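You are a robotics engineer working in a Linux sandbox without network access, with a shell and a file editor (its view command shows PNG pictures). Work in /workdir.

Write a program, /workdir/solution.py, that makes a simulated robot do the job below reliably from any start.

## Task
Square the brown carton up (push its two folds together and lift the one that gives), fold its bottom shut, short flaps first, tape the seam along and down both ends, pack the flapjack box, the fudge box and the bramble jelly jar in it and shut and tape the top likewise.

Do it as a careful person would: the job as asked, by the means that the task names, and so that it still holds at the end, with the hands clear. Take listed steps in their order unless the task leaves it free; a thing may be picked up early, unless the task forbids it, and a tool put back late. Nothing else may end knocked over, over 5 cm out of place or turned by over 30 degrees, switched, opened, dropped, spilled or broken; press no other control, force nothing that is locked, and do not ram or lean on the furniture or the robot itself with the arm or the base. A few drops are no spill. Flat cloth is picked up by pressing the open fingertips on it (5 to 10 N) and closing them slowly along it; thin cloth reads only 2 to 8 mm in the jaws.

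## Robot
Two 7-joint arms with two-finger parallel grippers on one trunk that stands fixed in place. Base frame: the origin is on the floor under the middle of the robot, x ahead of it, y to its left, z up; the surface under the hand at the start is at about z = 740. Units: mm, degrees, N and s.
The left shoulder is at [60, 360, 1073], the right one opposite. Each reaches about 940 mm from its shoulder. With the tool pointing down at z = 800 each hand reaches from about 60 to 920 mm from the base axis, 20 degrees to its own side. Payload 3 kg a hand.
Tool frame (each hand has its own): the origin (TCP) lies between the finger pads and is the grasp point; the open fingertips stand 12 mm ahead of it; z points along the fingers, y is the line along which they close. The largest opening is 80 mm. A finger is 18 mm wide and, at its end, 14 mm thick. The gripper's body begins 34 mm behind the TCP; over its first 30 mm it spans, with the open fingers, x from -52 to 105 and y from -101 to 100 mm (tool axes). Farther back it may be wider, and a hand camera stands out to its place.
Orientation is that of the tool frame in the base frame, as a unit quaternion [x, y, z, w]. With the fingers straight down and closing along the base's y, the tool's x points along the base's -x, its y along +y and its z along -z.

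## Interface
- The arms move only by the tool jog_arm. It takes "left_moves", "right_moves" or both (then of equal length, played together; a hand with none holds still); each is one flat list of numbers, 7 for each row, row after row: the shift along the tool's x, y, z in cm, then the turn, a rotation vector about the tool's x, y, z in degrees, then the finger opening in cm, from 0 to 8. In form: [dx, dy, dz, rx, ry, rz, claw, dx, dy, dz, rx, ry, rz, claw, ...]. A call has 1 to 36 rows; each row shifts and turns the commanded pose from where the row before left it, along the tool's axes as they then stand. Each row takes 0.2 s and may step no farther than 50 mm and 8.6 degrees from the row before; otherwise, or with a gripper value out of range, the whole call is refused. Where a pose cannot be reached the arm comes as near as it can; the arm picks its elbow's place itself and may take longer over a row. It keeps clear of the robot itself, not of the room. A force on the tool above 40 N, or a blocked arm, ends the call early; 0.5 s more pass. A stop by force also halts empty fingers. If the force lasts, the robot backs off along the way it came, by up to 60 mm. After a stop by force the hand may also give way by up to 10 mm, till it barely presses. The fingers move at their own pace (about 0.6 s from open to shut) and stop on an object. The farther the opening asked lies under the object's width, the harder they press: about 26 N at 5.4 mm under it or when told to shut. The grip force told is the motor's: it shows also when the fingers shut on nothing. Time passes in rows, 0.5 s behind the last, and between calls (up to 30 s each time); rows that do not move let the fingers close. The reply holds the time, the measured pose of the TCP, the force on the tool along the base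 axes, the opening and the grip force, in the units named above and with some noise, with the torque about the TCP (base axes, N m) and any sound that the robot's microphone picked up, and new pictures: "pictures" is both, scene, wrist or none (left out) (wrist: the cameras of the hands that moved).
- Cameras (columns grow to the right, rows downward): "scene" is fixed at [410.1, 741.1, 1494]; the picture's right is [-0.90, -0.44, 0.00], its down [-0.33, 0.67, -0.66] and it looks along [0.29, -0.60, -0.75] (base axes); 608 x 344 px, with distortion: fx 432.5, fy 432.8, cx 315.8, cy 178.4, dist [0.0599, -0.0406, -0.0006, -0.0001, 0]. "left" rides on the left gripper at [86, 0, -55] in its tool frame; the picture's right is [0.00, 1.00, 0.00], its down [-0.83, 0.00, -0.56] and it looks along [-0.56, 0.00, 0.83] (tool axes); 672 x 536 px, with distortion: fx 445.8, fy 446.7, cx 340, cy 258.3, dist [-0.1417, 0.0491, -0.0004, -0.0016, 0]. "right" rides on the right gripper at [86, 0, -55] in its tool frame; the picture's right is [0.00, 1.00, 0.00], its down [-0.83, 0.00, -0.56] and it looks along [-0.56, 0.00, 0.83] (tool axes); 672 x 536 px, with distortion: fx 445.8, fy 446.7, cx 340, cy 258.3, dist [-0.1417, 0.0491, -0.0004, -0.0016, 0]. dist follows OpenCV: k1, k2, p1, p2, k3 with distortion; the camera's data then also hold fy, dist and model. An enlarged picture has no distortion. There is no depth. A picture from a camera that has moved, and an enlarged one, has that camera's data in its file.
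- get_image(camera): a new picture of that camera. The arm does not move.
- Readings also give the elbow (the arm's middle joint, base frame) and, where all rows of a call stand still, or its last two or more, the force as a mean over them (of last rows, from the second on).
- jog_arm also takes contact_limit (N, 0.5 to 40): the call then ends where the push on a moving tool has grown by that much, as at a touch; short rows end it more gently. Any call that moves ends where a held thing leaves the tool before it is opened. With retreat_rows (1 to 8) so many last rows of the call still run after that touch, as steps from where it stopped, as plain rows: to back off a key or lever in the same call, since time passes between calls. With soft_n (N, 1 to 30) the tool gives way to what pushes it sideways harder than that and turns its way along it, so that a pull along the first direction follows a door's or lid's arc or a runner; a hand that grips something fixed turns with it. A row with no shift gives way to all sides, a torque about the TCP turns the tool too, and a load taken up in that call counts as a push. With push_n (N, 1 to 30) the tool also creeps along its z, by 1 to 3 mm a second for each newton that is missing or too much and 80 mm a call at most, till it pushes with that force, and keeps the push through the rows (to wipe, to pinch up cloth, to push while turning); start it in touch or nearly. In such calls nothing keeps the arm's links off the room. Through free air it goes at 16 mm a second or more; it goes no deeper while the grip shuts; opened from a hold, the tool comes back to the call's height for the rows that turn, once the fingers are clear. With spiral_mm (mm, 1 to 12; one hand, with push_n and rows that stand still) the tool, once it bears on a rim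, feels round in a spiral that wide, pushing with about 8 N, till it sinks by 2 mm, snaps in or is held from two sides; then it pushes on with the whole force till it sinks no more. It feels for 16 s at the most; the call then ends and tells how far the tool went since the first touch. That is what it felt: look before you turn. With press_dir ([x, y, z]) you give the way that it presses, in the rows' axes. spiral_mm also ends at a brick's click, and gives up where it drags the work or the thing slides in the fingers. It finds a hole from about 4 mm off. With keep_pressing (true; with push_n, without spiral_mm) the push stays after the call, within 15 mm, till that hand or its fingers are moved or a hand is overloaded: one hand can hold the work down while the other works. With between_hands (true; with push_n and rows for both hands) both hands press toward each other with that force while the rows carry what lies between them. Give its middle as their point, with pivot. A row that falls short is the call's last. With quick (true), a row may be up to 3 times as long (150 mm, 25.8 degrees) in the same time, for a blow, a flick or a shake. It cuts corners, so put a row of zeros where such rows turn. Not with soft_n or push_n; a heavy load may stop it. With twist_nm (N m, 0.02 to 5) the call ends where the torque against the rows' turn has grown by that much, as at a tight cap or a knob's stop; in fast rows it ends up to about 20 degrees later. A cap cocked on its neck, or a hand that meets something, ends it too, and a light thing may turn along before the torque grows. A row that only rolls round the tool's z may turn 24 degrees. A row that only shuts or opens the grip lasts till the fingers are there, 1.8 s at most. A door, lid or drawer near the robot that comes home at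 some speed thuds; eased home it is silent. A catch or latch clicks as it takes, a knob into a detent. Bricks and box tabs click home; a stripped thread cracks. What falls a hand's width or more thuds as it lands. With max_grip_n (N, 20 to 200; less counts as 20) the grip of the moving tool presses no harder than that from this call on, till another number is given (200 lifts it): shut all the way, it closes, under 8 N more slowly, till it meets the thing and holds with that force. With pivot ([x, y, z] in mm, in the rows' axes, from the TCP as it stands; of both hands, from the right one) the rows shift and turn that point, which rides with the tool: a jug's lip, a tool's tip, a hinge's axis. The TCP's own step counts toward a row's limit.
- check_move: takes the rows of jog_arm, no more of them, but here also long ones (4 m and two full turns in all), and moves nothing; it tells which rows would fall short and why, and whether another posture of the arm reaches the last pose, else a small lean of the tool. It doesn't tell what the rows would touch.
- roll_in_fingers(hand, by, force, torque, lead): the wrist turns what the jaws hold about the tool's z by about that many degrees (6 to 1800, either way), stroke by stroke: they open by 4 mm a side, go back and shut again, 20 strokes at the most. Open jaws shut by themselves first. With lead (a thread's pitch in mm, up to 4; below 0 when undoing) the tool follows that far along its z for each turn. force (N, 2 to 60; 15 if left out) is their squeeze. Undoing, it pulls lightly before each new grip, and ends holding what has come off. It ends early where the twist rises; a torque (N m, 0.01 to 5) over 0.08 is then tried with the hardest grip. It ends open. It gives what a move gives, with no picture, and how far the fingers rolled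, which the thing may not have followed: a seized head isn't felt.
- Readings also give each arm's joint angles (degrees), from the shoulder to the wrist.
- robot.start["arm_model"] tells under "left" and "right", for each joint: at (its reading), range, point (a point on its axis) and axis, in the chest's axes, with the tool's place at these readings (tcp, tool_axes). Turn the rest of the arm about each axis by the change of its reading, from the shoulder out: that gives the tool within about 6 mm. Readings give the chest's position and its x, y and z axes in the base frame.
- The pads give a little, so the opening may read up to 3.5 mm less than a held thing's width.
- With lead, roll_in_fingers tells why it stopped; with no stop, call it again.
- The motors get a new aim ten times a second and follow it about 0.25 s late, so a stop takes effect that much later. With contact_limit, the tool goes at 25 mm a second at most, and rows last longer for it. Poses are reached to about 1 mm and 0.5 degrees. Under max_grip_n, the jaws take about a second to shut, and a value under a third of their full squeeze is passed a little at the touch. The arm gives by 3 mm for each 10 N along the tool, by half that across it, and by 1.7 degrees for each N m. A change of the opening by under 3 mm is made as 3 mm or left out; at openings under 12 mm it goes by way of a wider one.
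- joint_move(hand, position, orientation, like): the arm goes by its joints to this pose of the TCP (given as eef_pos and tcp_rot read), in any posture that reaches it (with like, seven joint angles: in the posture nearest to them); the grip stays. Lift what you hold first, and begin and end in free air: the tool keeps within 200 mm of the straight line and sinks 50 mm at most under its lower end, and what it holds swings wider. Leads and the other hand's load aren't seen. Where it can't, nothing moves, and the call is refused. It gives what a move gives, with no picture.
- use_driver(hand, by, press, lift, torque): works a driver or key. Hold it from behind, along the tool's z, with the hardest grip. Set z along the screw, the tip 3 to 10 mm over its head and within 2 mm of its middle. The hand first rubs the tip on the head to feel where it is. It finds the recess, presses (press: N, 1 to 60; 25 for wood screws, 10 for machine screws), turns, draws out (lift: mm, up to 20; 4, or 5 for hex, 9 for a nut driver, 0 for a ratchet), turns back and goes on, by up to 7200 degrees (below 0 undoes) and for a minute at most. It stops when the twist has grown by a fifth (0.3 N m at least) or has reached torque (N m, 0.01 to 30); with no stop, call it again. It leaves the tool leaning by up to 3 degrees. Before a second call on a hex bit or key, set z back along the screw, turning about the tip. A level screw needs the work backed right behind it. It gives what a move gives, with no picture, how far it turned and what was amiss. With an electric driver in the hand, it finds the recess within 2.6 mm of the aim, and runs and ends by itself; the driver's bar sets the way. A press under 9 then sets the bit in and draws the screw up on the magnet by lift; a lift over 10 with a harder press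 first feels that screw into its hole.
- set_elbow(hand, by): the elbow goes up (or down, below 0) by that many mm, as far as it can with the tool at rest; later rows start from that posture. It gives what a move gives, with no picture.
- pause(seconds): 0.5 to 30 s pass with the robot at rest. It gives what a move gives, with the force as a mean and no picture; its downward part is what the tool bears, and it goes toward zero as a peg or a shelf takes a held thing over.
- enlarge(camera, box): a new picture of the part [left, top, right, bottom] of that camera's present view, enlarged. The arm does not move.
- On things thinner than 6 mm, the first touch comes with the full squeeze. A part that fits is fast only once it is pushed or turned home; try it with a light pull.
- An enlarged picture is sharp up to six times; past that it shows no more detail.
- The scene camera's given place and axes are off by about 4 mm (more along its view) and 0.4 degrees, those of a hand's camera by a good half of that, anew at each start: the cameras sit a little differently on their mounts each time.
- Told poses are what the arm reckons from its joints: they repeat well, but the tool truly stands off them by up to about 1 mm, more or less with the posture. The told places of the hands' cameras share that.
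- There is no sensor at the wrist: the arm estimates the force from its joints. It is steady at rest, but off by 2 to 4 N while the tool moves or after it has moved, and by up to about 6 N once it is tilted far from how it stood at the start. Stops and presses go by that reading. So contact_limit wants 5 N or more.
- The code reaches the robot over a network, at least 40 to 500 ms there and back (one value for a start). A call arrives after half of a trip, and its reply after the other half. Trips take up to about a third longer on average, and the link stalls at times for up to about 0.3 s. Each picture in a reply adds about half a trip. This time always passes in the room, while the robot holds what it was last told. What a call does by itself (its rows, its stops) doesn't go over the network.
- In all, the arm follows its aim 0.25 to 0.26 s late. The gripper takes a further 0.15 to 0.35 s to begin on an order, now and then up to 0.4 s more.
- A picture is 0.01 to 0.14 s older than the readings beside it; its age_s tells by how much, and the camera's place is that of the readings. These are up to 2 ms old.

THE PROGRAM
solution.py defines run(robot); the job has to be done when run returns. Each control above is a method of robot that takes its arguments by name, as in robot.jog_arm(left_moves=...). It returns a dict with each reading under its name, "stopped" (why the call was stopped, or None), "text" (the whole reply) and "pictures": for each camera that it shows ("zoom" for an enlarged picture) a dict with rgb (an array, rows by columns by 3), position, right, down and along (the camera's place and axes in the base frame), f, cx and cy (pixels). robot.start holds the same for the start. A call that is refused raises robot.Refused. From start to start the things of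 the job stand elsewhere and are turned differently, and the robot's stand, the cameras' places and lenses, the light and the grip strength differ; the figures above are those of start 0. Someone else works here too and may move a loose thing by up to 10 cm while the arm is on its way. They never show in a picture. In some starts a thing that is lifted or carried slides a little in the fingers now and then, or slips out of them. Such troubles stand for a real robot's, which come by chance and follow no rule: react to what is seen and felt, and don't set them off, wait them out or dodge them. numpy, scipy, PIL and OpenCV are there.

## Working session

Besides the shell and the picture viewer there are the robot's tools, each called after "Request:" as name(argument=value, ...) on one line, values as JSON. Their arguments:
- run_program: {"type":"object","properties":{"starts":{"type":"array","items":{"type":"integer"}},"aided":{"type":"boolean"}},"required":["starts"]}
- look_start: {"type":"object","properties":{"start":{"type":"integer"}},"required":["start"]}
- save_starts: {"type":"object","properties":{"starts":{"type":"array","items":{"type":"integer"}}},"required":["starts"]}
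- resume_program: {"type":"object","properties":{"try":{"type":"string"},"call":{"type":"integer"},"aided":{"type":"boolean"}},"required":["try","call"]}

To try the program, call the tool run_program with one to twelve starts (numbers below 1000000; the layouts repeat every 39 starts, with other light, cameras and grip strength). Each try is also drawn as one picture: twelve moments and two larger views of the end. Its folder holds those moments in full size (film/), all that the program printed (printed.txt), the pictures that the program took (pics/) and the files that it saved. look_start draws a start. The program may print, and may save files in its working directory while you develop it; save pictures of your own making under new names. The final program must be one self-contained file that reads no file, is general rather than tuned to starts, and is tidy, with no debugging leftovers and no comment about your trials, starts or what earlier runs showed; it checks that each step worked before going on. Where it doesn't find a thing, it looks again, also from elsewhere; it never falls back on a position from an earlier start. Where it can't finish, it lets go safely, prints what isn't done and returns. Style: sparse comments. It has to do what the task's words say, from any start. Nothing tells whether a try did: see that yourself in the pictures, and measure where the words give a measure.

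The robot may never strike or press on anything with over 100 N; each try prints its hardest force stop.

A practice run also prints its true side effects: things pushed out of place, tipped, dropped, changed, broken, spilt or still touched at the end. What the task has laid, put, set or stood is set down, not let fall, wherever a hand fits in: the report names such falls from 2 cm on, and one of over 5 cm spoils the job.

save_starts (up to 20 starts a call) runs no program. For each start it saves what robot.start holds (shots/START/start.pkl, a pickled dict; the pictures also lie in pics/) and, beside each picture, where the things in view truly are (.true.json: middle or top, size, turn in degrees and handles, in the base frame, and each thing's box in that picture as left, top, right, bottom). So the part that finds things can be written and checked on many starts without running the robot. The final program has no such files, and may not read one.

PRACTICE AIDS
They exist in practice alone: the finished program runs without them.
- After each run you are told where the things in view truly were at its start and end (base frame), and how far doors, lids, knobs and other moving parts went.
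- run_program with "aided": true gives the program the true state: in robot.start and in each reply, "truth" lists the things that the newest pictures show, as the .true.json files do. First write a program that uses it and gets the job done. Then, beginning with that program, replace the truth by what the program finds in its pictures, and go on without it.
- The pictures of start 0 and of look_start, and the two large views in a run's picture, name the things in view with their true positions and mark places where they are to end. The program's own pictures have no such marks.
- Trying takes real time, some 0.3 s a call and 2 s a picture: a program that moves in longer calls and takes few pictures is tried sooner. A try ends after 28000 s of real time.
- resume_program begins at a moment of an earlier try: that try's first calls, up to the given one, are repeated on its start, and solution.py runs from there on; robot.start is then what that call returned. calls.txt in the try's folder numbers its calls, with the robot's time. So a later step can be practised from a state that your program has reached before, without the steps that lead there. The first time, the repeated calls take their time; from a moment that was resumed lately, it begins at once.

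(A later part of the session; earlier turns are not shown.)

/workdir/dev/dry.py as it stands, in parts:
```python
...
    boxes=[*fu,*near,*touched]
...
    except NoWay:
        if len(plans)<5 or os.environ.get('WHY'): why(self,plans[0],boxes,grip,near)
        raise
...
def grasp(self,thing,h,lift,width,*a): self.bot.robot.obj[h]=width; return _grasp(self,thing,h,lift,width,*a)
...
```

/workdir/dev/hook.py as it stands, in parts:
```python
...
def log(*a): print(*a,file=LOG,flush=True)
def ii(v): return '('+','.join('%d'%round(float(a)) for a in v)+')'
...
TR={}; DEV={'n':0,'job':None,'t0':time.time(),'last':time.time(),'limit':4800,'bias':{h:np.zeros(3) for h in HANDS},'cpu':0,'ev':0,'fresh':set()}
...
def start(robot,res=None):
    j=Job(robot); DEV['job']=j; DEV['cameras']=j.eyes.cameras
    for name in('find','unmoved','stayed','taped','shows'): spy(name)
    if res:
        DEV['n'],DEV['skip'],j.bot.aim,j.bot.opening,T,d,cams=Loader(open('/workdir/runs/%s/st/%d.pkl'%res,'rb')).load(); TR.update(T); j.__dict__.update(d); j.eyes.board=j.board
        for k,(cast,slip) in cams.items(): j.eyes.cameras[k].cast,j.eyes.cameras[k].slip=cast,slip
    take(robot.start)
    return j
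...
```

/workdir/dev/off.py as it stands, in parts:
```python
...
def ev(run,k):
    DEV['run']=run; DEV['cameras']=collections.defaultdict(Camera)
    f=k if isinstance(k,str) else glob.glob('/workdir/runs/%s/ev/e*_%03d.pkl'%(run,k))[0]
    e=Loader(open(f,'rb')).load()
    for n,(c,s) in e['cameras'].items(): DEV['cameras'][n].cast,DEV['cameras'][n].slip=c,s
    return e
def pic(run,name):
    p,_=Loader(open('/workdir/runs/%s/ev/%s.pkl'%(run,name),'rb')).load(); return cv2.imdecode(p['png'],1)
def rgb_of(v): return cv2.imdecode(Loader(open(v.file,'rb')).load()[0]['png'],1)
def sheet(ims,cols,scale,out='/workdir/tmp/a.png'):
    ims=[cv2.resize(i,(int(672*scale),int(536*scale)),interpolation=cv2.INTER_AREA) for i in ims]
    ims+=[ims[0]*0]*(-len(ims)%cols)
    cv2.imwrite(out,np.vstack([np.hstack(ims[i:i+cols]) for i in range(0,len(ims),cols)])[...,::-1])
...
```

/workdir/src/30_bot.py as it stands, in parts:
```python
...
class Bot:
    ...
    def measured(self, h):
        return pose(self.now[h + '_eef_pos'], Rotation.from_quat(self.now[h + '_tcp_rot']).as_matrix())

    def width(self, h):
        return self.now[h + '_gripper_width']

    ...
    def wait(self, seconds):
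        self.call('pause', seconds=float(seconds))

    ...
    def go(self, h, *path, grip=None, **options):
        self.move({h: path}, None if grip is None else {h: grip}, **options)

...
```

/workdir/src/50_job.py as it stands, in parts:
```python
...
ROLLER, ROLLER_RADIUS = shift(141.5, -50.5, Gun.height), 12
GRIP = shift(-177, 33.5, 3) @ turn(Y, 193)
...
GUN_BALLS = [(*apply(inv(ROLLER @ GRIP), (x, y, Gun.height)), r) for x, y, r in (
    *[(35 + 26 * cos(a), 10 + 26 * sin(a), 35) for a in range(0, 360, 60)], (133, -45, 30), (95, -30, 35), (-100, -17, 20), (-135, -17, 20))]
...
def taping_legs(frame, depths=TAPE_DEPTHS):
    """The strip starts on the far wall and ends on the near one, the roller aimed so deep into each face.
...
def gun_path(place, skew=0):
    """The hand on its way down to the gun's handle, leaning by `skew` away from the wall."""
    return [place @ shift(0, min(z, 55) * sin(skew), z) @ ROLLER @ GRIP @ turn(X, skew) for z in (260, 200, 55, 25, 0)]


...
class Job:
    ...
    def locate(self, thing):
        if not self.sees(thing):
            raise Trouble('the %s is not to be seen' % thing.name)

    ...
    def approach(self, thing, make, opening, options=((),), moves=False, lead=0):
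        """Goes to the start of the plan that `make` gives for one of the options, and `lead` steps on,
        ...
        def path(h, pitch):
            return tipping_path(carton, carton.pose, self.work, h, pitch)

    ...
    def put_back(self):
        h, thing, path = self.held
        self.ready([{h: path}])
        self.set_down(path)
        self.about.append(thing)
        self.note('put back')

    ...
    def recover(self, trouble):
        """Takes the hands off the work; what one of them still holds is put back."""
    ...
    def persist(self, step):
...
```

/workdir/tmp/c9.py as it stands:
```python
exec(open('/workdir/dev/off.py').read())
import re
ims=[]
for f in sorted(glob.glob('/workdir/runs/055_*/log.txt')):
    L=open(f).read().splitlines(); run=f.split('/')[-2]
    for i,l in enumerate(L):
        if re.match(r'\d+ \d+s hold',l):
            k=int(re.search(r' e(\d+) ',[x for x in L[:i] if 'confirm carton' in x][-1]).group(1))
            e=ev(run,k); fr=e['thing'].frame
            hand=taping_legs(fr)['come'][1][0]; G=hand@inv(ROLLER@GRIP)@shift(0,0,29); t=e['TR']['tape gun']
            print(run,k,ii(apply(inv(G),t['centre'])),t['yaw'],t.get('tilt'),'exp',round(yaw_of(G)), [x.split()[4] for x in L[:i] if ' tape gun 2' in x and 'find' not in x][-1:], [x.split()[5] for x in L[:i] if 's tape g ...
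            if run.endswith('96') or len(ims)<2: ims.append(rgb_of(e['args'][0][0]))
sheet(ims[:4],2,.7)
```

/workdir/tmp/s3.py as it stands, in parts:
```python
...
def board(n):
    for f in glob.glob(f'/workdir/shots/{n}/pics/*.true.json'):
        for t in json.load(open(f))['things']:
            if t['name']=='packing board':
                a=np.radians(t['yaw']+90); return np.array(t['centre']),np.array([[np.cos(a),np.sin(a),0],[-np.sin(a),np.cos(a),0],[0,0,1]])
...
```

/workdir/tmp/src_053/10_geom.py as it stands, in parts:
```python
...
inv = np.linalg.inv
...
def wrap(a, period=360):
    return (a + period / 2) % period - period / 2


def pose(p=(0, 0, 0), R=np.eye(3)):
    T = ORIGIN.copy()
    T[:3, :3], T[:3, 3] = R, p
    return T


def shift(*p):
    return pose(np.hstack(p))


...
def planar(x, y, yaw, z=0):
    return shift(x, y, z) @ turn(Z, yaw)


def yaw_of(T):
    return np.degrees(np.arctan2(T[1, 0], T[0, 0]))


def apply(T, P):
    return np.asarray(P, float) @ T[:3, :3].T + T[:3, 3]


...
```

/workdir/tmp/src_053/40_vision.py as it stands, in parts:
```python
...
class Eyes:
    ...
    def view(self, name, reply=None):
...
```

View /workdir/tmp/a.png

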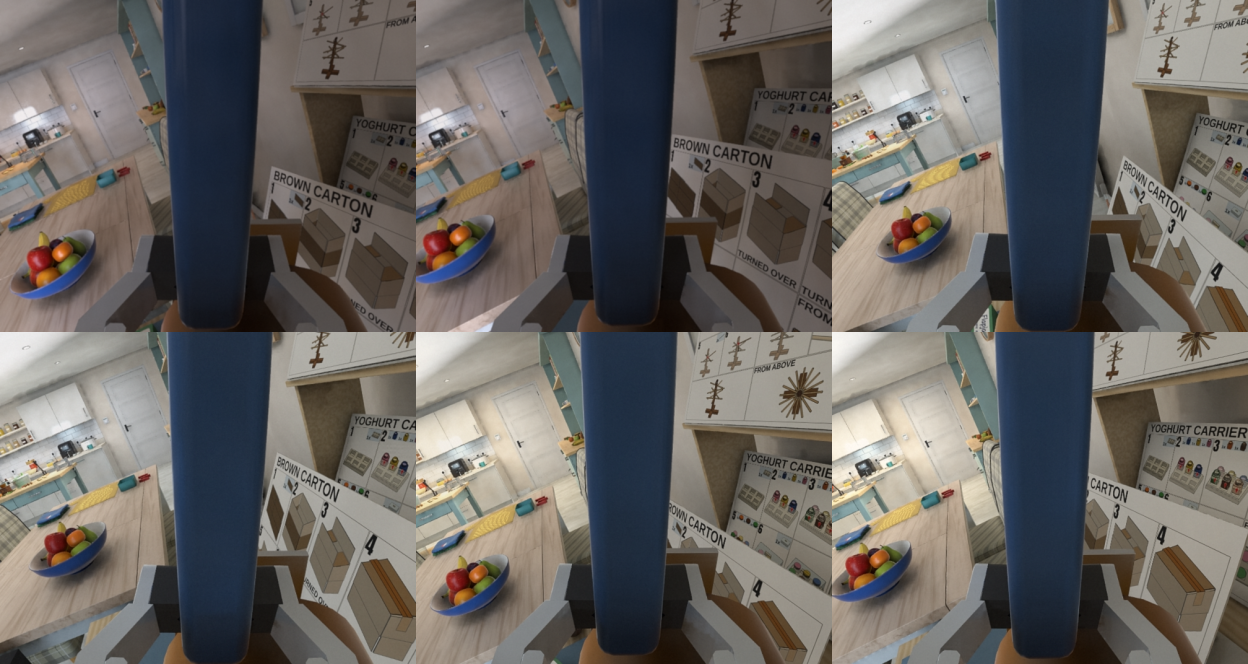

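```bash
cd /workdir; sed -i "s/t=e\['TR'\]\['tape gun'\]/t=[v for n,v in e['TR'].items() if n.endswith('tape gun')][0]/" tmp/c9.py; python3 tmp/c9.py
```

```text
055_start44 22 (1,0,0) 159.0 91 exp 161 ['22.0'] ['23.9']
055_start44 55 (2,0,0) 159.0 91 exp 161 ['22.0'] ['23.7']
055_start51 26 (0,0,0) 166.0 91 exp 168 ['22.0'] ['21.0']
055_start53 27 (-1,0,0) 175.0 90 exp 176 ['22.0'] ['38.0']
055_start60 39 (0,1,0) -179.0 91 exp -177 ['21.8'] ['20.4']
055_start62 30 (0,0,-1) 176.0 90 exp 176 ['21.8'] ['30.7']
055_start62 35 (2,1,-1) 177.0 90 exp 176 ['21.8'] ['30.1']
055_start68 24 (-1,0,-1) 161.0 90 exp 161 ['21.8'] ['35.2']
055_start70 36 (0,0,1) 177.0 90 exp 177 ['21.9'] ['37.7']
055_start70 69 (1,0,-1) 176.0 90 exp 176 ['21.9'] ['38.0']
055_start77 31 (0,0,0) 176.0 90 exp 177 ['21.8'] ['28.8']
055_start77 64 (0,0,0) 176.0 90 exp 176 ['21.8'] ['29.5']
055_start96 24 (1,1,1) 161.0 90 exp 162 ['21.8'] ['31.3']
055_start96 66 (1,1,-1) 154.0 93 exp 162 ['21.8'] ['31.0']
```

View /workdir/tmp/a.png

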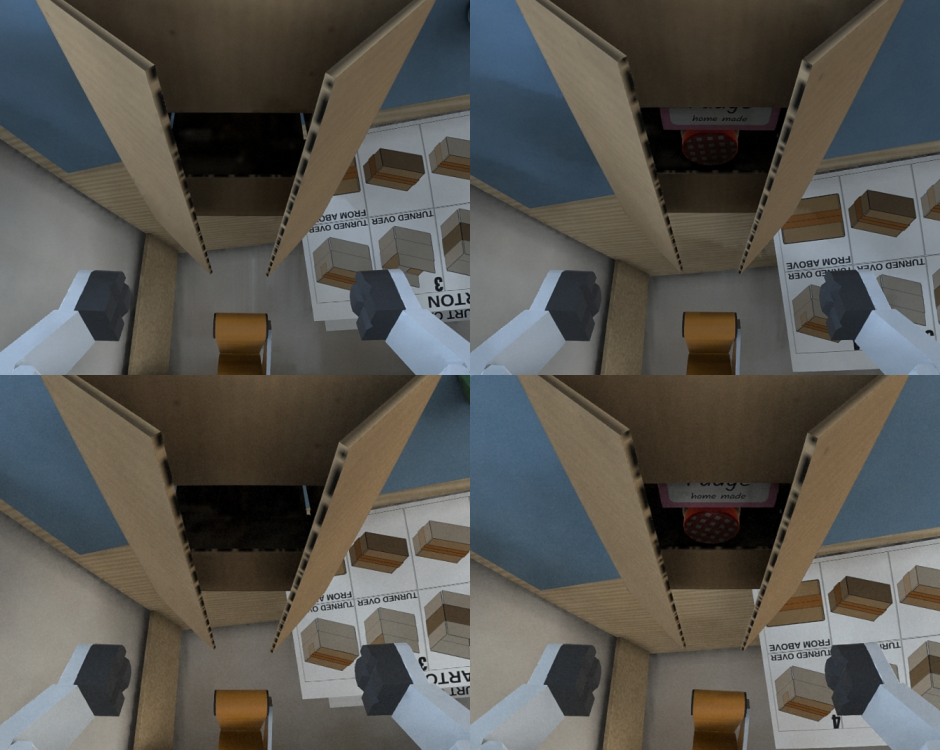

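```bash
cd /workdir; cat dev/e.py dev/e_full.py dev/build.sh; cat dev/dry.py | head -70
```

```text
def experiment(robot):
    start(robot).do()
def experiment(robot):
    start(robot).do()
cd /workdir; cat src/*.py dev/hook.py dev/e.py > solution.py; python3 -m py_compile solution.py
"""dry run: a fake robot that only follows kinematically"""
import sys,pickle,json,glob,os,numpy as np
_d='/workdir/tmp/dry_start%s'%(sys.argv[1] if len(sys.argv)>1 else ''); os.makedirs(_d,exist_ok=True); os.chdir(_d)
exec(open('/workdir/solution.py').read())
class Fake:
    class Refused(Exception): pass
    def __init__(s,n):
        s.start=pickle.load(open(f'/workdir/shots/{n}/start.pkl','rb'))
        s.start['truth']=[t for f in glob.glob(f'/workdir/shots/{n}/pics/*.true.json') for t in json.load(open(f))['things']]
        s.q={h:vec(*s.start[h+'_joint angles']) for h in HANDS}; s.arm={h:Arm(h,vec(60,360*SIDE[h],1073)) for h in HANDS}
        s.T={h:pose(s.start[h+'_eef_pos'],Rotation.from_quat(s.start[h+'_tcp_rot']).as_matrix()) for h in HANDS}; s.t=0; s.w={h:80 for h in HANDS}; s.obj={h:0 for h in HANDS}; s.gap=1e3
    def reply(s):
        r={'stopped':None,'time':s.t,'pictures':s.start['pictures']}
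        for h in HANDS:
            r[h+'_eef_pos']=s.T[h][:3,3]; r[h+'_tcp_rot']=Rotation.from_matrix(s.T[h][:3,:3]).as_quat(); r[h+'_joint angles']=s.q[h]
            r[h+'_contact_force']=[0,0,0]; r[h+'_gripper_width']=max(s.w[h],s.obj[h]); r[h+'_grasp_force']=0
        return r
    def jog_arm(s,left_moves=None,right_moves=None,**kw):
        M={h:np.reshape(m,(-1,7)) for h,m in zip(HANDS,(left_moves,right_moves)) if m}; gap=1e3; bad=0; worst=()
        for i in range(len(next(iter(M.values())))):
            for h,m in M.items():
                assert np.linalg.norm(m[i,:3])<=5 and np.linalg.norm(m[i,3:6])<=8.6
                s.T[h]=s.T[h]@pose(m[i,:3]*10,Rotation.from_rotvec(np.radians(m[i,3:6])).as_matrix()); s.w[h]=m[i,6]*10
                q,e=s.arm[h].solve(s.q[h],s.T[h]); s.q[h]=q[0]; b=max(e[0],-20*slack(q)[0]); worst=(h,i,ii(q[0]),'%.0f'%e[0]) if b>bad else worst; bad=max(bad,b)
            s.t+=.2
            P=[s.arm[h].balls(s.q[h])[0][:-3] for h in HANDS]
            G=np.linalg.norm(P[0][:,None,:3]-P[1][None,:,:3],axis=-1)-P[0][:,None,3]-P[1][None,:,3]
            if G.min()<gap: gap=G.min(); who=np.unravel_index(G.argmin(),G.shape)
        if gap<10 or bad>1: log('  ?? call',DEV['n'],'arm gap %.0f bad %.0f'%(gap,bad),ii(who),*worst)
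        s.t+=.7; return dict(s.reply(),heard='rip, snap') if s.obj['right']==22 else s.reply()
    def joint_move(s,hand,position,orientation,like):
        s.T[hand]=pose(position,Rotation.from_quat(orientation).as_matrix()); s.q[hand]=vec(*like); s.t+=2.5; return s.reply()
    def pause(s,seconds): s.t+=seconds; return s.reply()
    def get_image(s,camera): return s.reply()
HB=np.array([(0,0,-130,48),(0,0,-165,46),(0,-62,-128,26),(0,90,-115,15),(88,0,-64,20),(50,0,-82,8),(-41,0,-62,18)]+[(0,y,z,21) for y in(-81,-40,0,40,81) for z in(-54,-88)],float)
def why(bot,plan,boxes,grip={},near=()):
    tr={}
    log('  WHY freedom %.2f'%bot.freedom(plan,grip,[],near))
    for h,path in plan.items():
        arm=bot.arm[h]; Q=arm.postures(path[0])
        if not len(Q): log('  WHY',h,'no posture'); continue
        rows=[]
        for q in Q:
            t=[q]; ms=[0]
            poses,legs=dense({0:path},60,12)
            for T,leg in zip(poses[0],legs):
                q,m=arm.solve(q,T); q=q[0]; t[leg:]=[q]; ms[leg:]=[m[0]]
            t=np.array(t); cl=arm.clearance(t,boxes,len(BALLS)); rows.append((min(cl.min()/30,slack(t).min(),1-max(ms),(t[:,3].min()-22)/15),t,cl,ms))
        sc,t,cl,ms=max(rows,key=lambda r:r[0]); tr[h]=arm.balls(t)
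        log('  WHY',h,'%.2f'%sc,ii(t[0]),'clear',ii(cl),'slack',ii(20*slack(t)),'q4',ii(t[:,3]),'miss',ii(ms))
        log('  WHY ways',[('%.2f'%w.score,len(w.swings)) for w in bot.ways(h,path,boxes,boxes)])
        log('  WHY    now',ii(bot.joints(h)),'clear now %d'%arm.clearance(bot.joints(h),boxes)[0],'at start %d'%arm.clearance(t[0],boxes)[0])
    if len(tr)==2:
        n=min(len(t) for t in tr.values()); log('  WHY gap',ii(gap_between(tr['left'][:n],tr['right'][:n])))
_ready=Bot.ready
def ready(self,plans,grip,fu,near,touched=(),moved=(),least=0,tries=3):
    boxes=[*fu,*near,*touched]
    try: return _ready(self,plans,grip,fu,near,touched,moved,least,tries)
    except NoWay:
        if len(plans)<5 or os.environ.get('WHY'): why(self,plans[0],boxes,grip,near)
        raise
Bot.ready=ready
def d_truth(th):
    j=DEV['job']
    try: return t_pose(j,th)
    except (IndexError,KeyError):
        return (planar(*{2:(682,49),3:(725,36)}[N],0,752) if th is j.board else j.board.pose@planar(4,-303,5)),th.form
RNG=np.random.default_rng(int(os.environ['SEED'])) if os.environ.get('SEED') else None
def d_find(self,th,views,*a):
    if th.pose is None:
```

```bash
cd /workdir; cat > dev/e.py <<'E'
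def experiment(robot):
    j=start(robot); b=j.bot
    j.persist(j.survey); j.persist(j.choose_station) if 0 else None
    fr=j.board.pose@planar(-50,20,-18,54+60)
    legs=taping_legs(fr); P=legs['come'][1]+legs['over'][1]+legs['along'][1]
    state={'last':None}
    def rel(tag):
        t=[v for n,v in TR.items() if n.endswith('tape gun')][0]; H=b.measured('right'); G=H@inv(ROLLER@GRIP)@shift(0,0,29)
        d=apply(inv(G),t['centre']); tilt=np.degrees(np.arccos(G[2,2]))
        s='%s dyaw %.0f dtilt %.0f w %.1f'%(ii(d),wrap(t['yaw']-yaw_of(G)),t.get('tilt',0)-tilt,b.width('right'))
        j.eyes.view('right'); log(DEV['n'],'%.0fs'%b.now['time'],tag,s)
    for rep in range(4):
        try:
            j.locate(j.gun); path=j.approach(j.gun,lambda:{'right':gun_path(j.gun.pose)[1:]},45,lead=1)['right']
            j.gun_place=j.gun.pose if j.gun_place is None else j.gun_place
            b.go('right',*path[1:],grip=45,step=20); b.go('right',b.aim['right'],grip=0); b.wait(1); rel('gripped')
            j.grasp(j.gun,'right',[path[2],shift(0,0,60)@path[0]],22,GUN_BALLS); j.gun.pose,j.held=j.gun_place,('right',j.gun,gun_path(j.gun_place))
            rel('lifted'); j.ready([{'right':P}]); rel('ready')
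            for k,T in enumerate(P[1::2]+P[::-3]):
                b.go('right',T,step=12,swing=5); rel('p%d'%k)
            j.put_back()
        except Trouble as t:
            log('TROUBLE',t); j.recover(t)
E
sh dev/build.sh; timeout 300 python3 dev/dry.py 18 | tail -22 | cut -c1-150; for n in 96 60 62 51 57; do echo $n $((n%39)); done; grep -l "left the tool" runs/05*/log.txt
```

```text
== 0 survey call 0 real 0 cpu 0
    ready 0 [1.0] [('l',)]
    ready 0 [1.0] [('l',)]
    ready 0 [1.0] [('l',)]
    ready 0 [1.0] [('r',)]
    ready 0 [1.0] [('r',)]
    ready 0 [1.0] [('r',)]
12 13s survey 1.00 1.00 board err(0.0,0.0,0.0) flat err(0.0,0.0,0.0) l e(0,0,0) F(0,0,0) r e(0,0,0) F(0,0,0) | br(0,100,2) ba(1,-60,11) -90.0 0 lw=2
    ready 0 [0.58] [('r',)]
    ready 0 [0.69] [('r', '(30,13,-26,114,6,67,-4)')]
Traceback (most recent call last):   File "<string>", line 1898, in run   File "<string>", line 1917, in experiment   File "<string>", line 1909, in r
end call 20 real 1 s cpu 1

96 18
60 21
62 23
51 12
57 18
runs/050_start39/log.txt
runs/052_start51/log.txt
runs/055_start51/log.txt
runs/055_start60/log.txt
runs/055_start62/log.txt
runs/055_start96/log.txt
```

```bash
cd /workdir; python3 - <<'E'
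s=open('dev/e.py').read()
s=s.replace("        t=[v for n,v in TR.items() if n.endswith('tape gun')][0];","        j.eyes.view('right'); t=([v for n,v in TR.items() if n.endswith('tape gun')]+[dict(centre=(0,0,0),yaw=0)])[0];")
s=s.replace("        j.eyes.view('right'); log(DEV","        log(DEV")
open('dev/e.py','w').write(s)
E
sh dev/build.sh; timeout 300 python3 dev/dry.py 18 | tail -12 | cut -c1-150;  timeout 300 python3 dev/dry.py 12 | tail -3 | cut -c1-150; grep -h "left the tool" runs/05[25]*/log.txt | grep '!' | cut -c1-100
```

```text
134 187s p0 (1258,-70,212) dyaw -162 dtilt -90 w 22.0
136 190s p1 (1275,-285,212) dyaw -162 dtilt -90 w 22.0
138 192s p2 (1100,-654,212) dyaw -162 dtilt -90 w 22.0
140 197s p3 (861,-781,212) dyaw 18 dtilt -90 w 22.0
142 199s p4 (760,-860,212) dyaw 18 dtilt -90 w 22.0
144 205s p5 (1100,-654,212) dyaw -162 dtilt -90 w 22.0
146 208s p6 (1282,-93,212) dyaw -162 dtilt -90 w 22.0
    ready 0 [1.0] [('r', '(54,13,-52,110,10,76,-7)')]
149 214s down l e(0,0,0) F(0,0,0) r e(0,0,0) F(0,0,0) | br(0,100,2) ba(1,-60,11) -90.0 0 lw=2
152 218s put back l e(0,0,0) F(0,0,0) r e(0,0,0) F(0,0,0) | br(0,100,2) ba(1,-60,11) -90.0 0 lw=2
end call 152 real 4 s cpu 4

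152 224s put back l e(0,0,0) F(0,0,0) r e(0,0,0) F(0,0,0) | br(18,61,2) ba(26,-99,11) -87.0 0 lw=2
end call 152 real 5 s cpu 4

  ! 101 jog_arm stopped in row 11 (right hand): the held thing left the tool; the commanded pose is 
  ! 101 jog_arm stopped in row 5 (right hand): the held thing left the tool; the commanded pose is n
  ! 250 jog_arm stopped in row 8 (right hand): the held thing left the tool; the commanded pose is n
  ! 228 jog_arm stopped in row 11 (right hand): the held thing left the tool; the commanded pose is 
  ! 179 jog_arm stopped in row 10 (left hand): the held thing left the tool; the commanded pose is n
  ! 242 jog_arm stopped in row 8 (left hand): the held thing left the tool; the commanded pose is no
  ! 301 jog_arm stopped in row 5 (right hand): the held thing left the tool; the commanded pose is n
```

Request:
run_program(starts=[96,60,62,51], aided=true)

```text
start 96: the program ran to its end; ended at 250 s after 131 calls; force stops 0; side effects: none; picture: runs/056_start96/film.png
truly, at the start (base frame, mm): brown carton middle [630.0, 114.0, 754.0], turned -90.0 degrees; flapjack box middle [616.0, 299.0, 772.0], turned -62.0 degrees; brown carton inside top [585.0, 114.0, 835.0], turned -90.0 degrees; fudge box middle [520.0, 430.0, 767.0], turned 146.0 degrees; bramble jelly jar middle [655.0, 473.0, 766.0], turned 3.0 degrees; brown carton back bottom flap middle [539.0, -46.0, 763.0], turned to 0.0 degrees (shut 90.0, open 0.0); brown carton back wall middle [631.0, -46.0, 763.0], turned to 178.0 degrees (shut 90.0, open 0.0); packing board middle [630.0, 14.0, 746.0], turned -90.0 degrees; apple middle [324.0, 774.0, 891.0], turned -2.0 degrees; orange middle [331.0, 728.0, 832.0], turned -86.0 degrees; brown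 carton front bottom flap middle [539.0, 113.0, 754.0], turned to 0.0 degrees (shut 90.0, open 0.0); apple middle [398.0, 754.0, 827.0], turned -160.0 degrees; brown carton left bottom flap middle [542.0, 149.0, 760.0], turned to 0.0 degrees (shut 90.0, open 0.0); brown carton back top flap middle [722.0, -46.0, 763.0], turned to 0.0 degrees (shut 90.0, open 0.0); brown carton left wall middle [630.0, 149.0, 760.0], turned to 2.0 degrees (shut 90.0, open 0.0); fruit bowl middle [350.0, 789.0, 817.0], turned 180.0 degrees
truly, at the end (base frame, mm): brown carton middle [630.0, 114.0, 754.0], turned -90.0 degrees; flapjack box middle [616.0, 299.0, 772.0], turned -62.0 degrees; brown carton inside top [585.0, 114.0, 835.0], turned -90.0 degrees; fudge box middle [520.0, 430.0, 767.0], turned 146.0 degrees; bramble jelly jar middle [655.0, 473.0, 766.0], turned 3.0 degrees; blue tape gun middle [619.0, -301.0, 781.0], turned 15.0 degrees; brown carton left bottom flap middle [542.0, 149.0, 760.0], turned to 0.0 degrees (shut 90.0, open 0.0); brown carton left wall middle [630.0, 149.0, 760.0], turned to 2.0 degrees (shut 90.0, open 0.0); brown carton right wall middle [631.0, -81.0, 757.0], turned to 2.0 degrees (shut 90.0, open 0.0); brown carton right bottom flap middle [543.0, -82.0, 757.0], turned to -0.0 degrees (shut 90.0, open 0.0); brown carton front bottom flap middle [539.0, 113.0, 754.0], turned to 0.0 degrees (shut 90.0, open 0.0); brown carton left top flap middle [717.0, 149.0, 760.0], turned to 0.0 degrees (shut 90.0, open 0.0); brown carton right top flap middle [718.0, -81.0, 757.0], turned to -0.0 degrees (shut 90.0, open 0.0); brown carton back wall middle [631.0, -46.0, 763.0], turned to 178.0 degrees (shut 90.0, open 0.0); brown carton back bottom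 flap middle [539.0, -46.0, 763.0], turned to 0.0 degrees (shut 90.0, open 0.0); brown carton back top flap middle [722.0, -46.0, 763.0], turned to 0.0 degrees (shut 90.0, open 0.0)
truly, parts that move: brown carton back bottom flap turns from 90 (shut) to 0 (open) degrees: 0 at the start, 0 to 0 on the way, 0 at the end; brown carton back wall turns from 90 (shut) to 0 (open) degrees: 178 at the start, 178 to 178 on the way, 178 at the end; brown carton front bottom flap turns from 90 (shut) to 0 (open) degrees: 0 at the start, 0 to 0 on the way, 0 at the end; brown carton left bottom flap turns from 90 (shut) to 0 (open) degrees: 0 at the start, 0 to 0 on the way, 0 at the end; brown carton back top flap turns from 90 (shut) to 0 (open) degrees: 0 at the start, 0 to 0 on the way, 0 at the end; brown carton left wall turns from 90 (shut) to 0 (open) degrees: 2 at the start, 2 to 2 on the way, 2 at the end; brown carton left top flap turns from 90 (shut) to 0 (open) degrees: 0 at the start, 0 to 0 on the way, 0 at the end; brown carton front top flap turns from 90 (shut) to 0 (open) degrees: 0 at the start, 0 to 0 on the way, 0 at the end

start 60: the program ran to its end; ended at 180 s after 105 calls; force stops 0; side effects: none; picture: runs/056_start60/film.png
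truly, at the start (base frame, mm): brown carton middle [618.0, -349.0, 754.0], turned -135.0 degrees; flapjack box middle [808.0, -90.0, 767.0], turned 134.0 degrees; brown carton inside top [587.0, -317.0, 835.0], turned -135.0 degrees; fudge box middle [670.0, -126.0, 770.0], turned -71.0 degrees; bramble jelly jar middle [782.0, -305.0, 783.0], turned 130.0 degrees; brown carton back bottom flap middle [440.0, -397.0, 763.0], turned to 0.0 degrees (shut 90.0, open 0.0); brown carton back wall middle [504.0, -462.0, 763.0], turned to 178.0 degrees (shut 90.0, open 0.0); packing board middle [547.0, -419.0, 746.0], turned -135.0 degrees; brown carton back top flap middle [569.0, -527.0, 763.0], turned to 0.0 degrees (shut 90.0, open 0.0); brown carton front bottom flap middle [554.0, -284.0, 754.0], turned to 0.0 degrees (shut 90.0, open 0.0); blue tape gun middle [334.0, -635.0, 781.0], turned -40.0 degrees; brown carton left bottom flap middle [581.0, -262.0, 760.0], turned to 0.0 degrees (shut 90.0, open 0.0); brown carton left wall middle [643.0, -324.0, 760.0], turned to 2.0 degrees (shut 90.0, open 0.0); brown carton front top flap middle [682.0, -414.0, 754.0], turned to 0.0 degrees (shut 90.0, open 0.0); brown carton left top flap middle [704.0, -387.0, 760.0], turned to 0.0 degrees (shut 90.0, open 0.0)
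truly, at the end (base frame, mm): brown carton middle [618.0, -349.0, 754.0], turned -135.0 degrees; flapjack box middle [808.0, -90.0, 767.0], turned 135.0 degrees; brown carton inside top [587.0, -317.0, 835.0], turned -135.0 degrees; fudge box middle [670.0, -126.0, 770.0], turned -71.0 degrees; bramble jelly jar middle [782.0, -305.0, 783.0], turned 130.0 degrees; blue tape gun middle [335.0, -634.0, 781.0], turned -40.0 degrees; brown carton right wall middle [479.0, -486.0, 757.0], turned to 2.0 degrees (shut 90.0, open 0.0); brown carton right bottom flap middle [418.0, -424.0, 757.0], turned to -0.0 degrees (shut 90.0, open 0.0); brown carton right top flap middle [541.0, -548.0, 757.0], turned to -0.0 degrees (shut 90.0, open 0.0); brown carton back wall middle [504.0, -462.0, 763.0], turned to 178.0 degrees (shut 90.0, open 0.0); brown carton back bottom flap middle [440.0, -397.0, 763.0], turned to 0.0 degrees (shut 90.0, open 0.0); brown carton back top flap middle [569.0, -527.0, 763.0], turned to 0.0 degrees (shut 90.0, open 0.0); packing board middle [547.0, -419.0, 746.0], turned -135.0 degrees
truly, parts that move: brown carton back bottom flap turns from 90 (shut) to 0 (open) degrees: 0 at the start, 0 to 0 on the way, 0 at the end; brown carton back wall turns from 90 (shut) to 0 (open) degrees: 178 at the start, 178 to 178 on the way, 178 at the end; brown carton back top flap turns from 90 (shut) to 0 (open) degrees: 0 at the start, 0 to 0 on the way, 0 at the end; brown carton front bottom flap turns from 90 (shut) to 0 (open) degrees: 0 at the start, 0 to 0 on the way, 0 at the end; brown carton left bottom flap turns from 90 (shut) to 0 (open) degrees: 0 at the start, 0 to 0 on the way, 0 at the end; brown carton left wall turns from 90 (shut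) to 0 (open) degrees: 2 at the start, 2 to 2 on the way, 2 at the end; brown carton front top flap turns from 90 (shut) to 0 (open) degrees: 0 at the start, 0 to 0 on the way, 0 at the end; brown carton left top flap turns from 90 (shut) to 0 (open) degrees: 0 at the start, 0 to 0 on the way, 0 at the end

start 62: the program ran to its end; ended at 172 s after 95 calls; force stops 0; side effects: none; picture: runs/056_start62/film.png
truly, at the start (base frame, mm): brown carton middle [607.0, -358.0, 754.0], turned -135.0 degrees; flapjack box middle [759.0, -199.0, 772.0], turned -140.0 degrees; brown carton inside top [575.0, -326.0, 835.0], turned -135.0 degrees; fudge box middle [648.0, -107.0, 770.0], turned -80.0 degrees; bramble jelly jar middle [817.0, -248.0, 783.0], turned 115.0 degrees; brown carton right wall middle [469.0, -496.0, 757.0], turned to 2.0 degrees (shut 90.0, open 0.0); brown carton back wall middle [494.0, -471.0, 763.0], turned to 178.0 degrees (shut 90.0, open 0.0); brown carton right bottom flap middle [407.0, -434.0, 757.0], turned to -0.0 degrees (shut 90.0, open 0.0); blue tape gun middle [324.0, -645.0, 781.0], turned -40.0 degrees; brown carton back bottom flap middle [429.0, -406.0, 763.0], turned to 0.0 degrees (shut 90.0, open 0.0); brown carton right top flap middle [531.0, -558.0, 757.0], turned to -0.0 degrees (shut 90.0, open 0.0); brown carton back top flap middle [558.0, -535.0, 763.0], turned to 0.0 degrees (shut 90.0, open 0.0); packing board middle [536.0, -429.0, 746.0], turned -135.0 degrees; brown carton left bottom flap middle [570.0, -271.0, 760.0], turned to 0.0 degrees (shut 90.0, open 0.0); brown carton front bottom flap middle [542.0, -293.0, 754.0], turned to 0.0 degrees (shut 90.0, open 0.0); brown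 carton front top flap middle [671.0, -422.0, 754.0], turned to 0.0 degrees (shut 90.0, open 0.0)
truly, at the end (base frame, mm): brown carton middle [607.0, -358.0, 754.0], turned -135.0 degrees; flapjack box middle [759.0, -199.0, 772.0], turned -140.0 degrees; brown carton inside top [575.0, -326.0, 835.0], turned -135.0 degrees; fudge box middle [648.0, -107.0, 770.0], turned -80.0 degrees; bramble jelly jar middle [817.0, -248.0, 783.0], turned 115.0 degrees; blue tape gun middle [327.0, -642.0, 781.0], turned -40.0 degrees; brown carton right wall middle [469.0, -496.0, 757.0], turned to 2.0 degrees (shut 90.0, open 0.0); brown carton right bottom flap middle [407.0, -434.0, 757.0], turned to -0.0 degrees (shut 90.0, open 0.0); brown carton right top flap middle [531.0, -558.0, 757.0], turned to -0.0 degrees (shut 90.0, open 0.0); brown carton back wall middle [494.0, -471.0, 763.0], turned to 178.0 degrees (shut 90.0, open 0.0); brown carton back bottom flap middle [429.0, -406.0, 763.0], turned to 0.0 degrees (shut 90.0, open 0.0); brown carton back top flap middle [558.0, -535.0, 763.0], turned to 0.0 degrees (shut 90.0, open 0.0); packing board middle [536.0, -429.0, 746.0], turned -135.0 degrees
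truly, parts that move: brown carton right wall turns from 90 (shut) to 0 (open) degrees: 2 at the start, 2 to 2 on the way, 2 at the end; brown carton back wall turns from 90 (shut) to 0 (open) degrees: 178 at the start, 178 to 178 on the way, 178 at the end; brown carton right bottom flap turns from 90 (shut) to 0 (open) degrees: -0 at the start, -0 to -0 on the way, -0 at the end; brown carton back bottom flap turns from 90 (shut) to 0 (open) degrees: 0 at the start, 0 to 0 on the way, 0 at the end; brown carton right top flap turns from 90 (shut) to 0 (open) degrees: -0 at the start, -0 to -0 on the way, -0 at the end; brown carton back top flap turns from 90 (shut) to 0 (open) degrees: 0 at the start, 0 to 0 on the way, 0 at the end; brown carton left bottom flap turns from 90 (shut) to 0 (open) degrees: 0 at the start, 0 to 0 on the way, 0 at the end; brown carton front bottom flap turns from 90 (shut) to 0 (open) degrees: 0 at the start, 0 to 0 on the way, 0 at the end

start 51: the program ran to its end; ended at 307 s after 154 calls; force stops 0; side effects: none; picture: runs/056_start51/film.png
truly, at the start (base frame, mm): brown carton middle [595.0, 105.0, 754.0], turned -87.0 degrees; flapjack box middle [697.0, 323.0, 772.0], turned -5.0 degrees; brown carton inside top [551.0, 103.0, 835.0], turned -87.0 degrees; fudge box middle [444.0, 435.0, 770.0], turned 167.0 degrees; bramble jelly jar middle [722.0, 424.0, 783.0], turned -78.0 degrees; brown carton back bottom flap middle [512.0, -59.0, 763.0], turned to 0.0 degrees (shut 90.0, open 0.0); brown carton back wall middle [603.0, -55.0, 763.0], turned to 178.0 degrees (shut 90.0, open 0.0); brown carton left bottom flap middle [506.0, 136.0, 760.0], turned to 0.0 degrees (shut 90.0, open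 0.0); packing board middle [577.0, 43.0, 746.0], turned -90.0 degrees; brown carton front bottom flap middle [504.0, 100.0, 754.0], turned to 0.0 degrees (shut 90.0, open 0.0); brown carton left wall middle [594.0, 140.0, 760.0], turned to 2.0 degrees (shut 90.0, open 0.0); brown carton back top flap middle [694.0, -50.0, 763.0], turned to 0.0 degrees (shut 90.0, open 0.0); brown carton front top flap middle [687.0, 109.0, 754.0], turned to 0.0 degrees (shut 90.0, open 0.0); brown carton left top flap middle [681.0, 144.0, 760.0], turned to 0.0 degrees (shut 90.0, open 0.0); blue tape gun middle [580.0, -259.0, 781.0], turned 5.0 degrees
truly, at the end (base frame, mm): brown carton middle [595.0, 105.0, 754.0], turned -87.0 degrees; flapjack box middle [697.0, 323.0, 772.0], turned -5.0 degrees; brown carton inside top [551.0, 103.0, 835.0], turned -87.0 degrees; fudge box middle [444.0, 435.0, 770.0], turned 167.0 degrees; bramble jelly jar middle [722.0, 424.0, 783.0], turned -78.0 degrees; blue tape gun middle [580.0, -259.0, 781.0], turned 5.0 degrees; brown carton right bottom flap middle [517.0, -94.0, 757.0], turned to -0.0 degrees (shut 90.0, open 0.0); brown carton right wall middle [605.0, -90.0, 757.0], turned to 2.0 degrees (shut 90.0, open 0.0); brown carton back bottom flap middle [512.0, -59.0, 763.0], turned to 0.0 degrees (shut 90.0, open 0.0); brown carton left bottom flap middle [506.0, 136.0, 760.0], turned to 0.0 degrees (shut 90.0, open 0.0); brown carton back wall middle [603.0, -55.0, 763.0], turned to 178.0 degrees (shut 90.0, open 0.0); brown carton left wall middle [594.0, 140.0, 760.0], turned to 2.0 degrees (shut 90.0, open 0.0); brown carton right top flap middle [692.0, -86.0, 757.0], turned to -0.0 degrees (shut 90.0, open 0.0); brown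 carton front bottom flap middle [504.0, 100.0, 754.0], turned to 0.0 degrees (shut 90.0, open 0.0); brown carton back top flap middle [694.0, -50.0, 763.0], turned to 0.0 degrees (shut 90.0, open 0.0); brown carton left top flap middle [681.0, 144.0, 760.0], turned to 0.0 degrees (shut 90.0, open 0.0)
truly, parts that move: brown carton back bottom flap turns from 90 (shut) to 0 (open) degrees: 0 at the start, 0 to 0 on the way, 0 at the end; brown carton back wall turns from 90 (shut) to 0 (open) degrees: 178 at the start, 178 to 178 on the way, 178 at the end; brown carton left bottom flap turns from 90 (shut) to 0 (open) degrees: 0 at the start, 0 to 0 on the way, 0 at the end; brown carton front bottom flap turns from 90 (shut) to 0 (open) degrees: 0 at the start, 0 to 0 on the way, 0 at the end; brown carton left wall turns from 90 (shut) to 0 (open) degrees: 2 at the start, 2 to 2 on the way, 2 at the end; brown carton back top flap turns from 90 (shut) to 0 (open) degrees: 0 at the start, 0 to 0 on the way, 0 at the end; brown carton front top flap turns from 90 (shut) to 0 (open) degrees: 0 at the start, 0 to 0 on the way, 0 at the end; brown carton left top flap turns from 90 (shut) to 0 (open) degrees: 0 at the start, 0 to 0 on the way, 0 at the end
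```

```bash
cd /workdir; for n in 96 60 62 51; do echo "== $n"; grep "dtilt\|TROUBLE\|  ! \|NO \|find tape" runs/056_start$n/log.txt | awk '/dtilt/{k=$4" "$6" "$8; if($3!="gripped"&&$3!="lifted"&&$3!="ready"&&$4==last&&$8*$8<5)next; last=$4} {print}' | cut -c1-110 | head -42; done
```

```text
== 96
    12 e2 find tape gun ['0.4 0.85 308'] err(-0.1,1.6,0.3)  
    14 e6 find tape gun ['0.6 0.89 115'] err(-0.2,0.7,0.3)  
21 58s gripped (0,1,1) dyaw -0 dtilt -0 w 21.8
25 64s lifted (1,0,1) dyaw -0 dtilt -1 w 21.8
27 68s ready (1,0,1) dyaw 0 dtilt -0 w 21.8
29 72s p0 (2,1,1) dyaw -0 dtilt -0 w 21.8
33 77s p2 (1,0,1) dyaw 0 dtilt -0 w 21.8
35 83s p3 (2,0,1) dyaw 0 dtilt -0 w 21.8
39 91s p5 (2,0,0) dyaw -1 dtilt 0 w 21.8
41 94s p6 (2,1,1) dyaw -0 dtilt -0 w 21.8
    49 e8 find tape gun ['0.6 0.89 114'] err(-0.8,1.4,0.3)  
56 119s gripped (0,1,0) dyaw -0 dtilt -0 w 21.8
60 125s lifted (1,0,1) dyaw -0 dtilt -0 w 21.8
62 130s ready (1,1,1) dyaw 0 dtilt -0 w 21.8
64 134s p0 (2,1,1) dyaw -0 dtilt -0 w 21.8
66 136s p1 (1,1,1) dyaw -1 dtilt -0 w 21.8
68 139s p2 (0,0,0) dyaw -3 dtilt 0 w 21.8
70 144s p3 (1,0,1) dyaw 0 dtilt -0 w 21.8
74 153s p5 (1,0,0) dyaw -1 dtilt 0 w 21.8
76 156s p6 (1,1,1) dyaw -0 dtilt 0 w 21.8
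    84 e10 find tape gun ['0.6 0.89 115'] err(-0.1,1.1,0.3)  
91 181s gripped (0,1,0) dyaw -0 dtilt -0 w 21.8
95 186s lifted (1,0,0) dyaw -0 dtilt 1 w 21.8
97 191s ready (1,0,0) dyaw 0 dtilt 1 w 21.8
99 195s p0 (2,1,0) dyaw -0 dtilt -0 w 21.8
101 198s p1 (1,0,0) dyaw -1 dtilt -0 w 21.8
103 200s p2 (1,1,0) dyaw -3 dtilt -0 w 21.8
105 206s p3 (2,0,0) dyaw 1 dtilt 0 w 21.8
107 207s p4 (1,0,0) dyaw -0 dtilt 0 w 21.8
109 214s p5 (1,0,-1) dyaw -3 dtilt -0 w 21.8
111 217s p6 (2,1,0) dyaw -0 dtilt -0 w 21.8
    119 e12 find tape gun ['0.6 0.89 116'] err(0.0,0.6,0.5)  
126 242s gripped (0,0,0) dyaw -0 dtilt -0 w 21.8
  ! 129 jog_arm stopped in row 10 (right hand): the held thing left the tool; the commanded pose is now the me
TROUBLE a move was stopped in row 10 (right hand): the held thing left the tool
== 60
    12 e2 find tape gun ['0.4 0.82 253'] err(0.7,1.7,-0.4)  
    14 e6 find tape gun ['0.6 0.93 121'] err(1.0,1.0,-0.2)  
22 61s gripped (-1,0,0) dyaw -1 dtilt -0 w 21.8
26 66s lifted (0,1,-1) dyaw 0 dtilt 1 w 21.8
TROUBLE the arms have no way to their next move
    38 e8 find tape gun ['0.6 0.95 124'] err(0.4,1.2,0.1)  
45 94s gripped (0,0,0) dyaw 0 dtilt -0 w 21.8
49 100s lifted (-1,0,0) dyaw -0 dtilt 0 w 21.8
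TROUBLE the arms have no way to their next move
    61 e10 find tape gun ['0.6 0.94 122'] err(0.6,0.7,-0.1)  
68 126s gripped (1,0,0) dyaw 0 dtilt -0 w 21.8
72 132s lifted (0,0,0) dyaw 0 dtilt 0 w 21.8
TROUBLE the arms have no way to their next move
    84 e12 find tape gun ['0.6 0.96 124'] err(1.2,0.8,-0.3)  
91 159s gripped (0,0,1) dyaw 0 dtilt -0 w 21.8
95 164s lifted (0,1,0) dyaw 0 dtilt 0 w 21.8
TROUBLE the arms have no way to their next move
== 62
    12 e2 find tape gun ['0.4 0.67 211'] err(1.7,2.8,0.1)  
    14 e6 find tape gun ['0.6 0.88 112'] err(1.4,2.2,0.1)  
21 58s gripped (-1,1,0) dyaw -0 dtilt -0 w 21.8
25 64s lifted (-1,1,0) dyaw -0 dtilt -1 w 21.8
TROUBLE the arms have no way to their next move
    37 e8 find tape gun ['0.6 0.88 114'] err(1.4,1.9,0.5)  
44 95s gripped (0,1,1) dyaw -0 dtilt -0 w 21.8
48 101s lifted (-1,1,0) dyaw 0 dtilt -0 w 21.8
TROUBLE the arms have no way to their next move
    60 e10 find tape gun ['0.6 0.86 112'] err(1.6,2.2,0.3)  
67 130s gripped (0,1,0) dyaw -0 dtilt -0 w 21.8
  ! 70 swerve right (-38,13,-10,154,0,26,-9) (-38,-25,-10,146,-6,72,-5) (-37,-4,-12,156,-5,40,-6) other (5,-28
  ! 70 jog_arm stopped in row 4 (right hand): the held thing left the tool; the commanded pose is now the meas
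TROUBLE a move was stopped in row 4 (right hand): the held thing left the tool
    74 e12 find tape gun ['0.6 0.67 87'] err(0.5,1.8,0.5) moved 9 
81 149s gripped (-2,0,0) dyaw -0 dtilt -0 w 21.8
85 155s lifted (-2,1,0) dyaw 1 dtilt -1 w 21.8
TROUBLE the arms have no way to their next move
== 51
    12 e2 find tape gun ['0.3 0.86 359'] err(0.2,0.5,-0.1)  
    14 e6 find tape gun ['0.6 0.90 118'] err(0.1,-0.4,-0.2)  
21 62s gripped (0,1,0) dyaw -1 dtilt -0 w 22.0
25 67s lifted (0,0,0) dyaw 0 dtilt 1 w 22.0
27 73s ready (0,0,-1) dyaw -1 dtilt 1 w 22.0
29 77s p0 (0,0,0) dyaw -0 dtilt -0 w 22.0
31 80s p1 (-1,0,0) dyaw -1 dtilt -0 w 22.0
33 82s p2 (0,0,-1) dyaw -5 dtilt 0 w 22.0
35 88s p3 (1,0,-1) dyaw 1 dtilt 0 w 22.0
37 90s p4 (0,0,0) dyaw 1 dtilt -0 w 22.0
39 96s p5 (-1,0,0) dyaw -4 dtilt -0 w 22.0
41 99s p6 (-1,0,-1) dyaw -0 dtilt -0 w 22.0
    49 e8 find tape gun ['0.6 0.92 119'] err(1.0,0.5,-0.5)  
56 126s gripped (-1,0,0) dyaw -0 dtilt -0 w 22.0
60 132s lifted (-1,0,-1) dyaw -0 dtilt -1 w 22.0
62 137s ready (0,-1,0) dyaw 0 dtilt -0 w 22.0
64 141s p0 (0,0,-1) dyaw 0 dtilt -0 w 22.0
66 144s p1 (0,0,0) dyaw -0 dtilt -0 w 22.0
70 152s p3 (0,1,0) dyaw 0 dtilt -0 w 22.0
72 154s p4 (0,0,-1) dyaw 1 dtilt 0 w 22.0
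74 161s p5 (0,0,0) dyaw -2 dtilt 0 w 22.0
    84 e10 find tape gun ['0.6 0.91 117'] err(0.3,0.1,0.5)  
91 190s gripped (0,1,0) dyaw -0 dtilt -0 w 22.0
95 196s lifted (0,0,0) dyaw -1 dtilt 1 w 22.0
97 201s ready (0,-1,0) dyaw -1 dtilt -0 w 22.0
99 206s p0 (1,0,-1) dyaw -1 dtilt 0 w 22.0
101 208s p1 (0,0,-1) dyaw -1 dtilt 0 w 22.0
103 211s p2 (1,0,-1) dyaw -7 dtilt -0 w 22.0
105 217s p3 (0,-1,-1) dyaw 1 dtilt 0 w 22.0
107 218s p4 (0,0,-2) dyaw 1 dtilt -0 w 22.0
109 225s p5 (1,0,-1) dyaw -5 dtilt -0 w 22.0
    121 e12 find tape gun ['0.6 0.90 117'] err(0.8,0.5,-0.4)  
128 255s gripped (0,1,0) dyaw 0 dtilt -0 w 22.0
132 261s lifted (-1,0,-1) dyaw 0 dtilt 0 w 22.0
134 266s ready (1,0,0) dyaw 0 dtilt -0 w 22.0
136 270s p0 (0,0,-1) dyaw 0 dtilt -0 w 22.0
138 273s p1 (0,-1,-1) dyaw 0 dtilt -0 w 22.0
140 275s p2 (-1,0,-1) dyaw 3 dtilt -0 w 22.0
142 281s p3 (0,0,0) dyaw 0 dtilt 0 w 22.0
144 283s p4 (0,0,-1) dyaw 0 dtilt 0 w 22.0
```

```bash
cd /workdir; cat > tmp/c9.py <<'E'
exec(open('/workdir/dev/off.py').read())
run='055_start96'
ims=[]
for k in (24,66):
    e=ev(run,k); im=rgb_of(e['args'][0][0]); ims.append(im[400:536,255:425]); print([v for n,v in e['TR'].items() if n.endswith('tape gun')])
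sheet(ims,2,.8)
E
python3 tmp/c9.py | cut -c1-600; sed -n 310,322p runs/055_start96/calls.txt; ls runs/055_start96/film
```

```text
[{'name': 'blue tape gun', 'centre': [812.0, -54.0, 1147.0], 'size': [307.0, 125.0, 58.0], 'yaw': 161.0, 'tilt': 90, 'foot_top_z': [981.0, 1312.0], 'handles': [[827.0, -59.0, 1240.0]]}]
[{'name': 'blue tape gun', 'centre': [811.0, -53.0, 1070.0], 'size': [307.0, 125.0, 58.0], 'yaw': 154.0, 'tilt': 93, 'foot_top_z': [903.0, 1237.0], 'handles': [[825.0, -62.0, 1164.0]]}]
310 686.5 s pause
311 689.4 s jog_arm
312 694.5 s joint_move
313 697.0 s joint_move
314 697.1 s get_image
315 698.6 s jog_arm
316 701.1 s jog_arm
317 703.1 s jog_arm
318 704.7 s jog_arm
319 705.5 s jog_arm
320 706.4 s jog_arm
321 707.2 s jog_arm
322 709.0 s jog_arm
00_0s.png
01_55s.png
02_86s.png
03_123s.png
04_157s.png
05_196s.png
06_259s.png
07_331s.png
08_418s.png
09_518s.png
10_639s.png
11_782s.png
```

View /workdir/tmp/a.png

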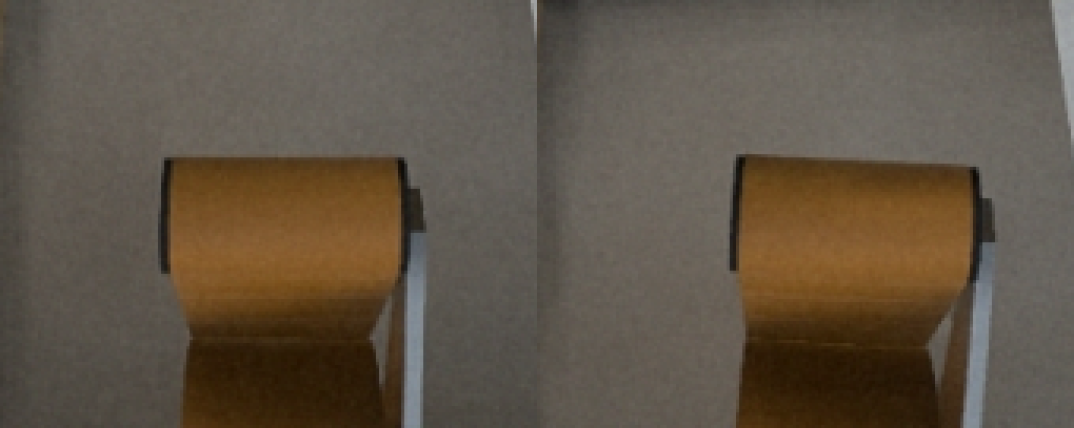

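```bash
cd /workdir; cat > tmp/c9.py <<'E'
exec(open('/workdir/dev/off.py').read())
ims=[pic('056_start96',n) for n in ('v021_right','v027_right','v029_right','v033_right')]+[pic('056_start51',n) for n in ('v021_right','v027_right','v035_right','v037_right')]+[pic('056_start60','v022_right')]
sheet(ims,3,.55)
E
python3 tmp/c9.py
```

```text
(no output)
```

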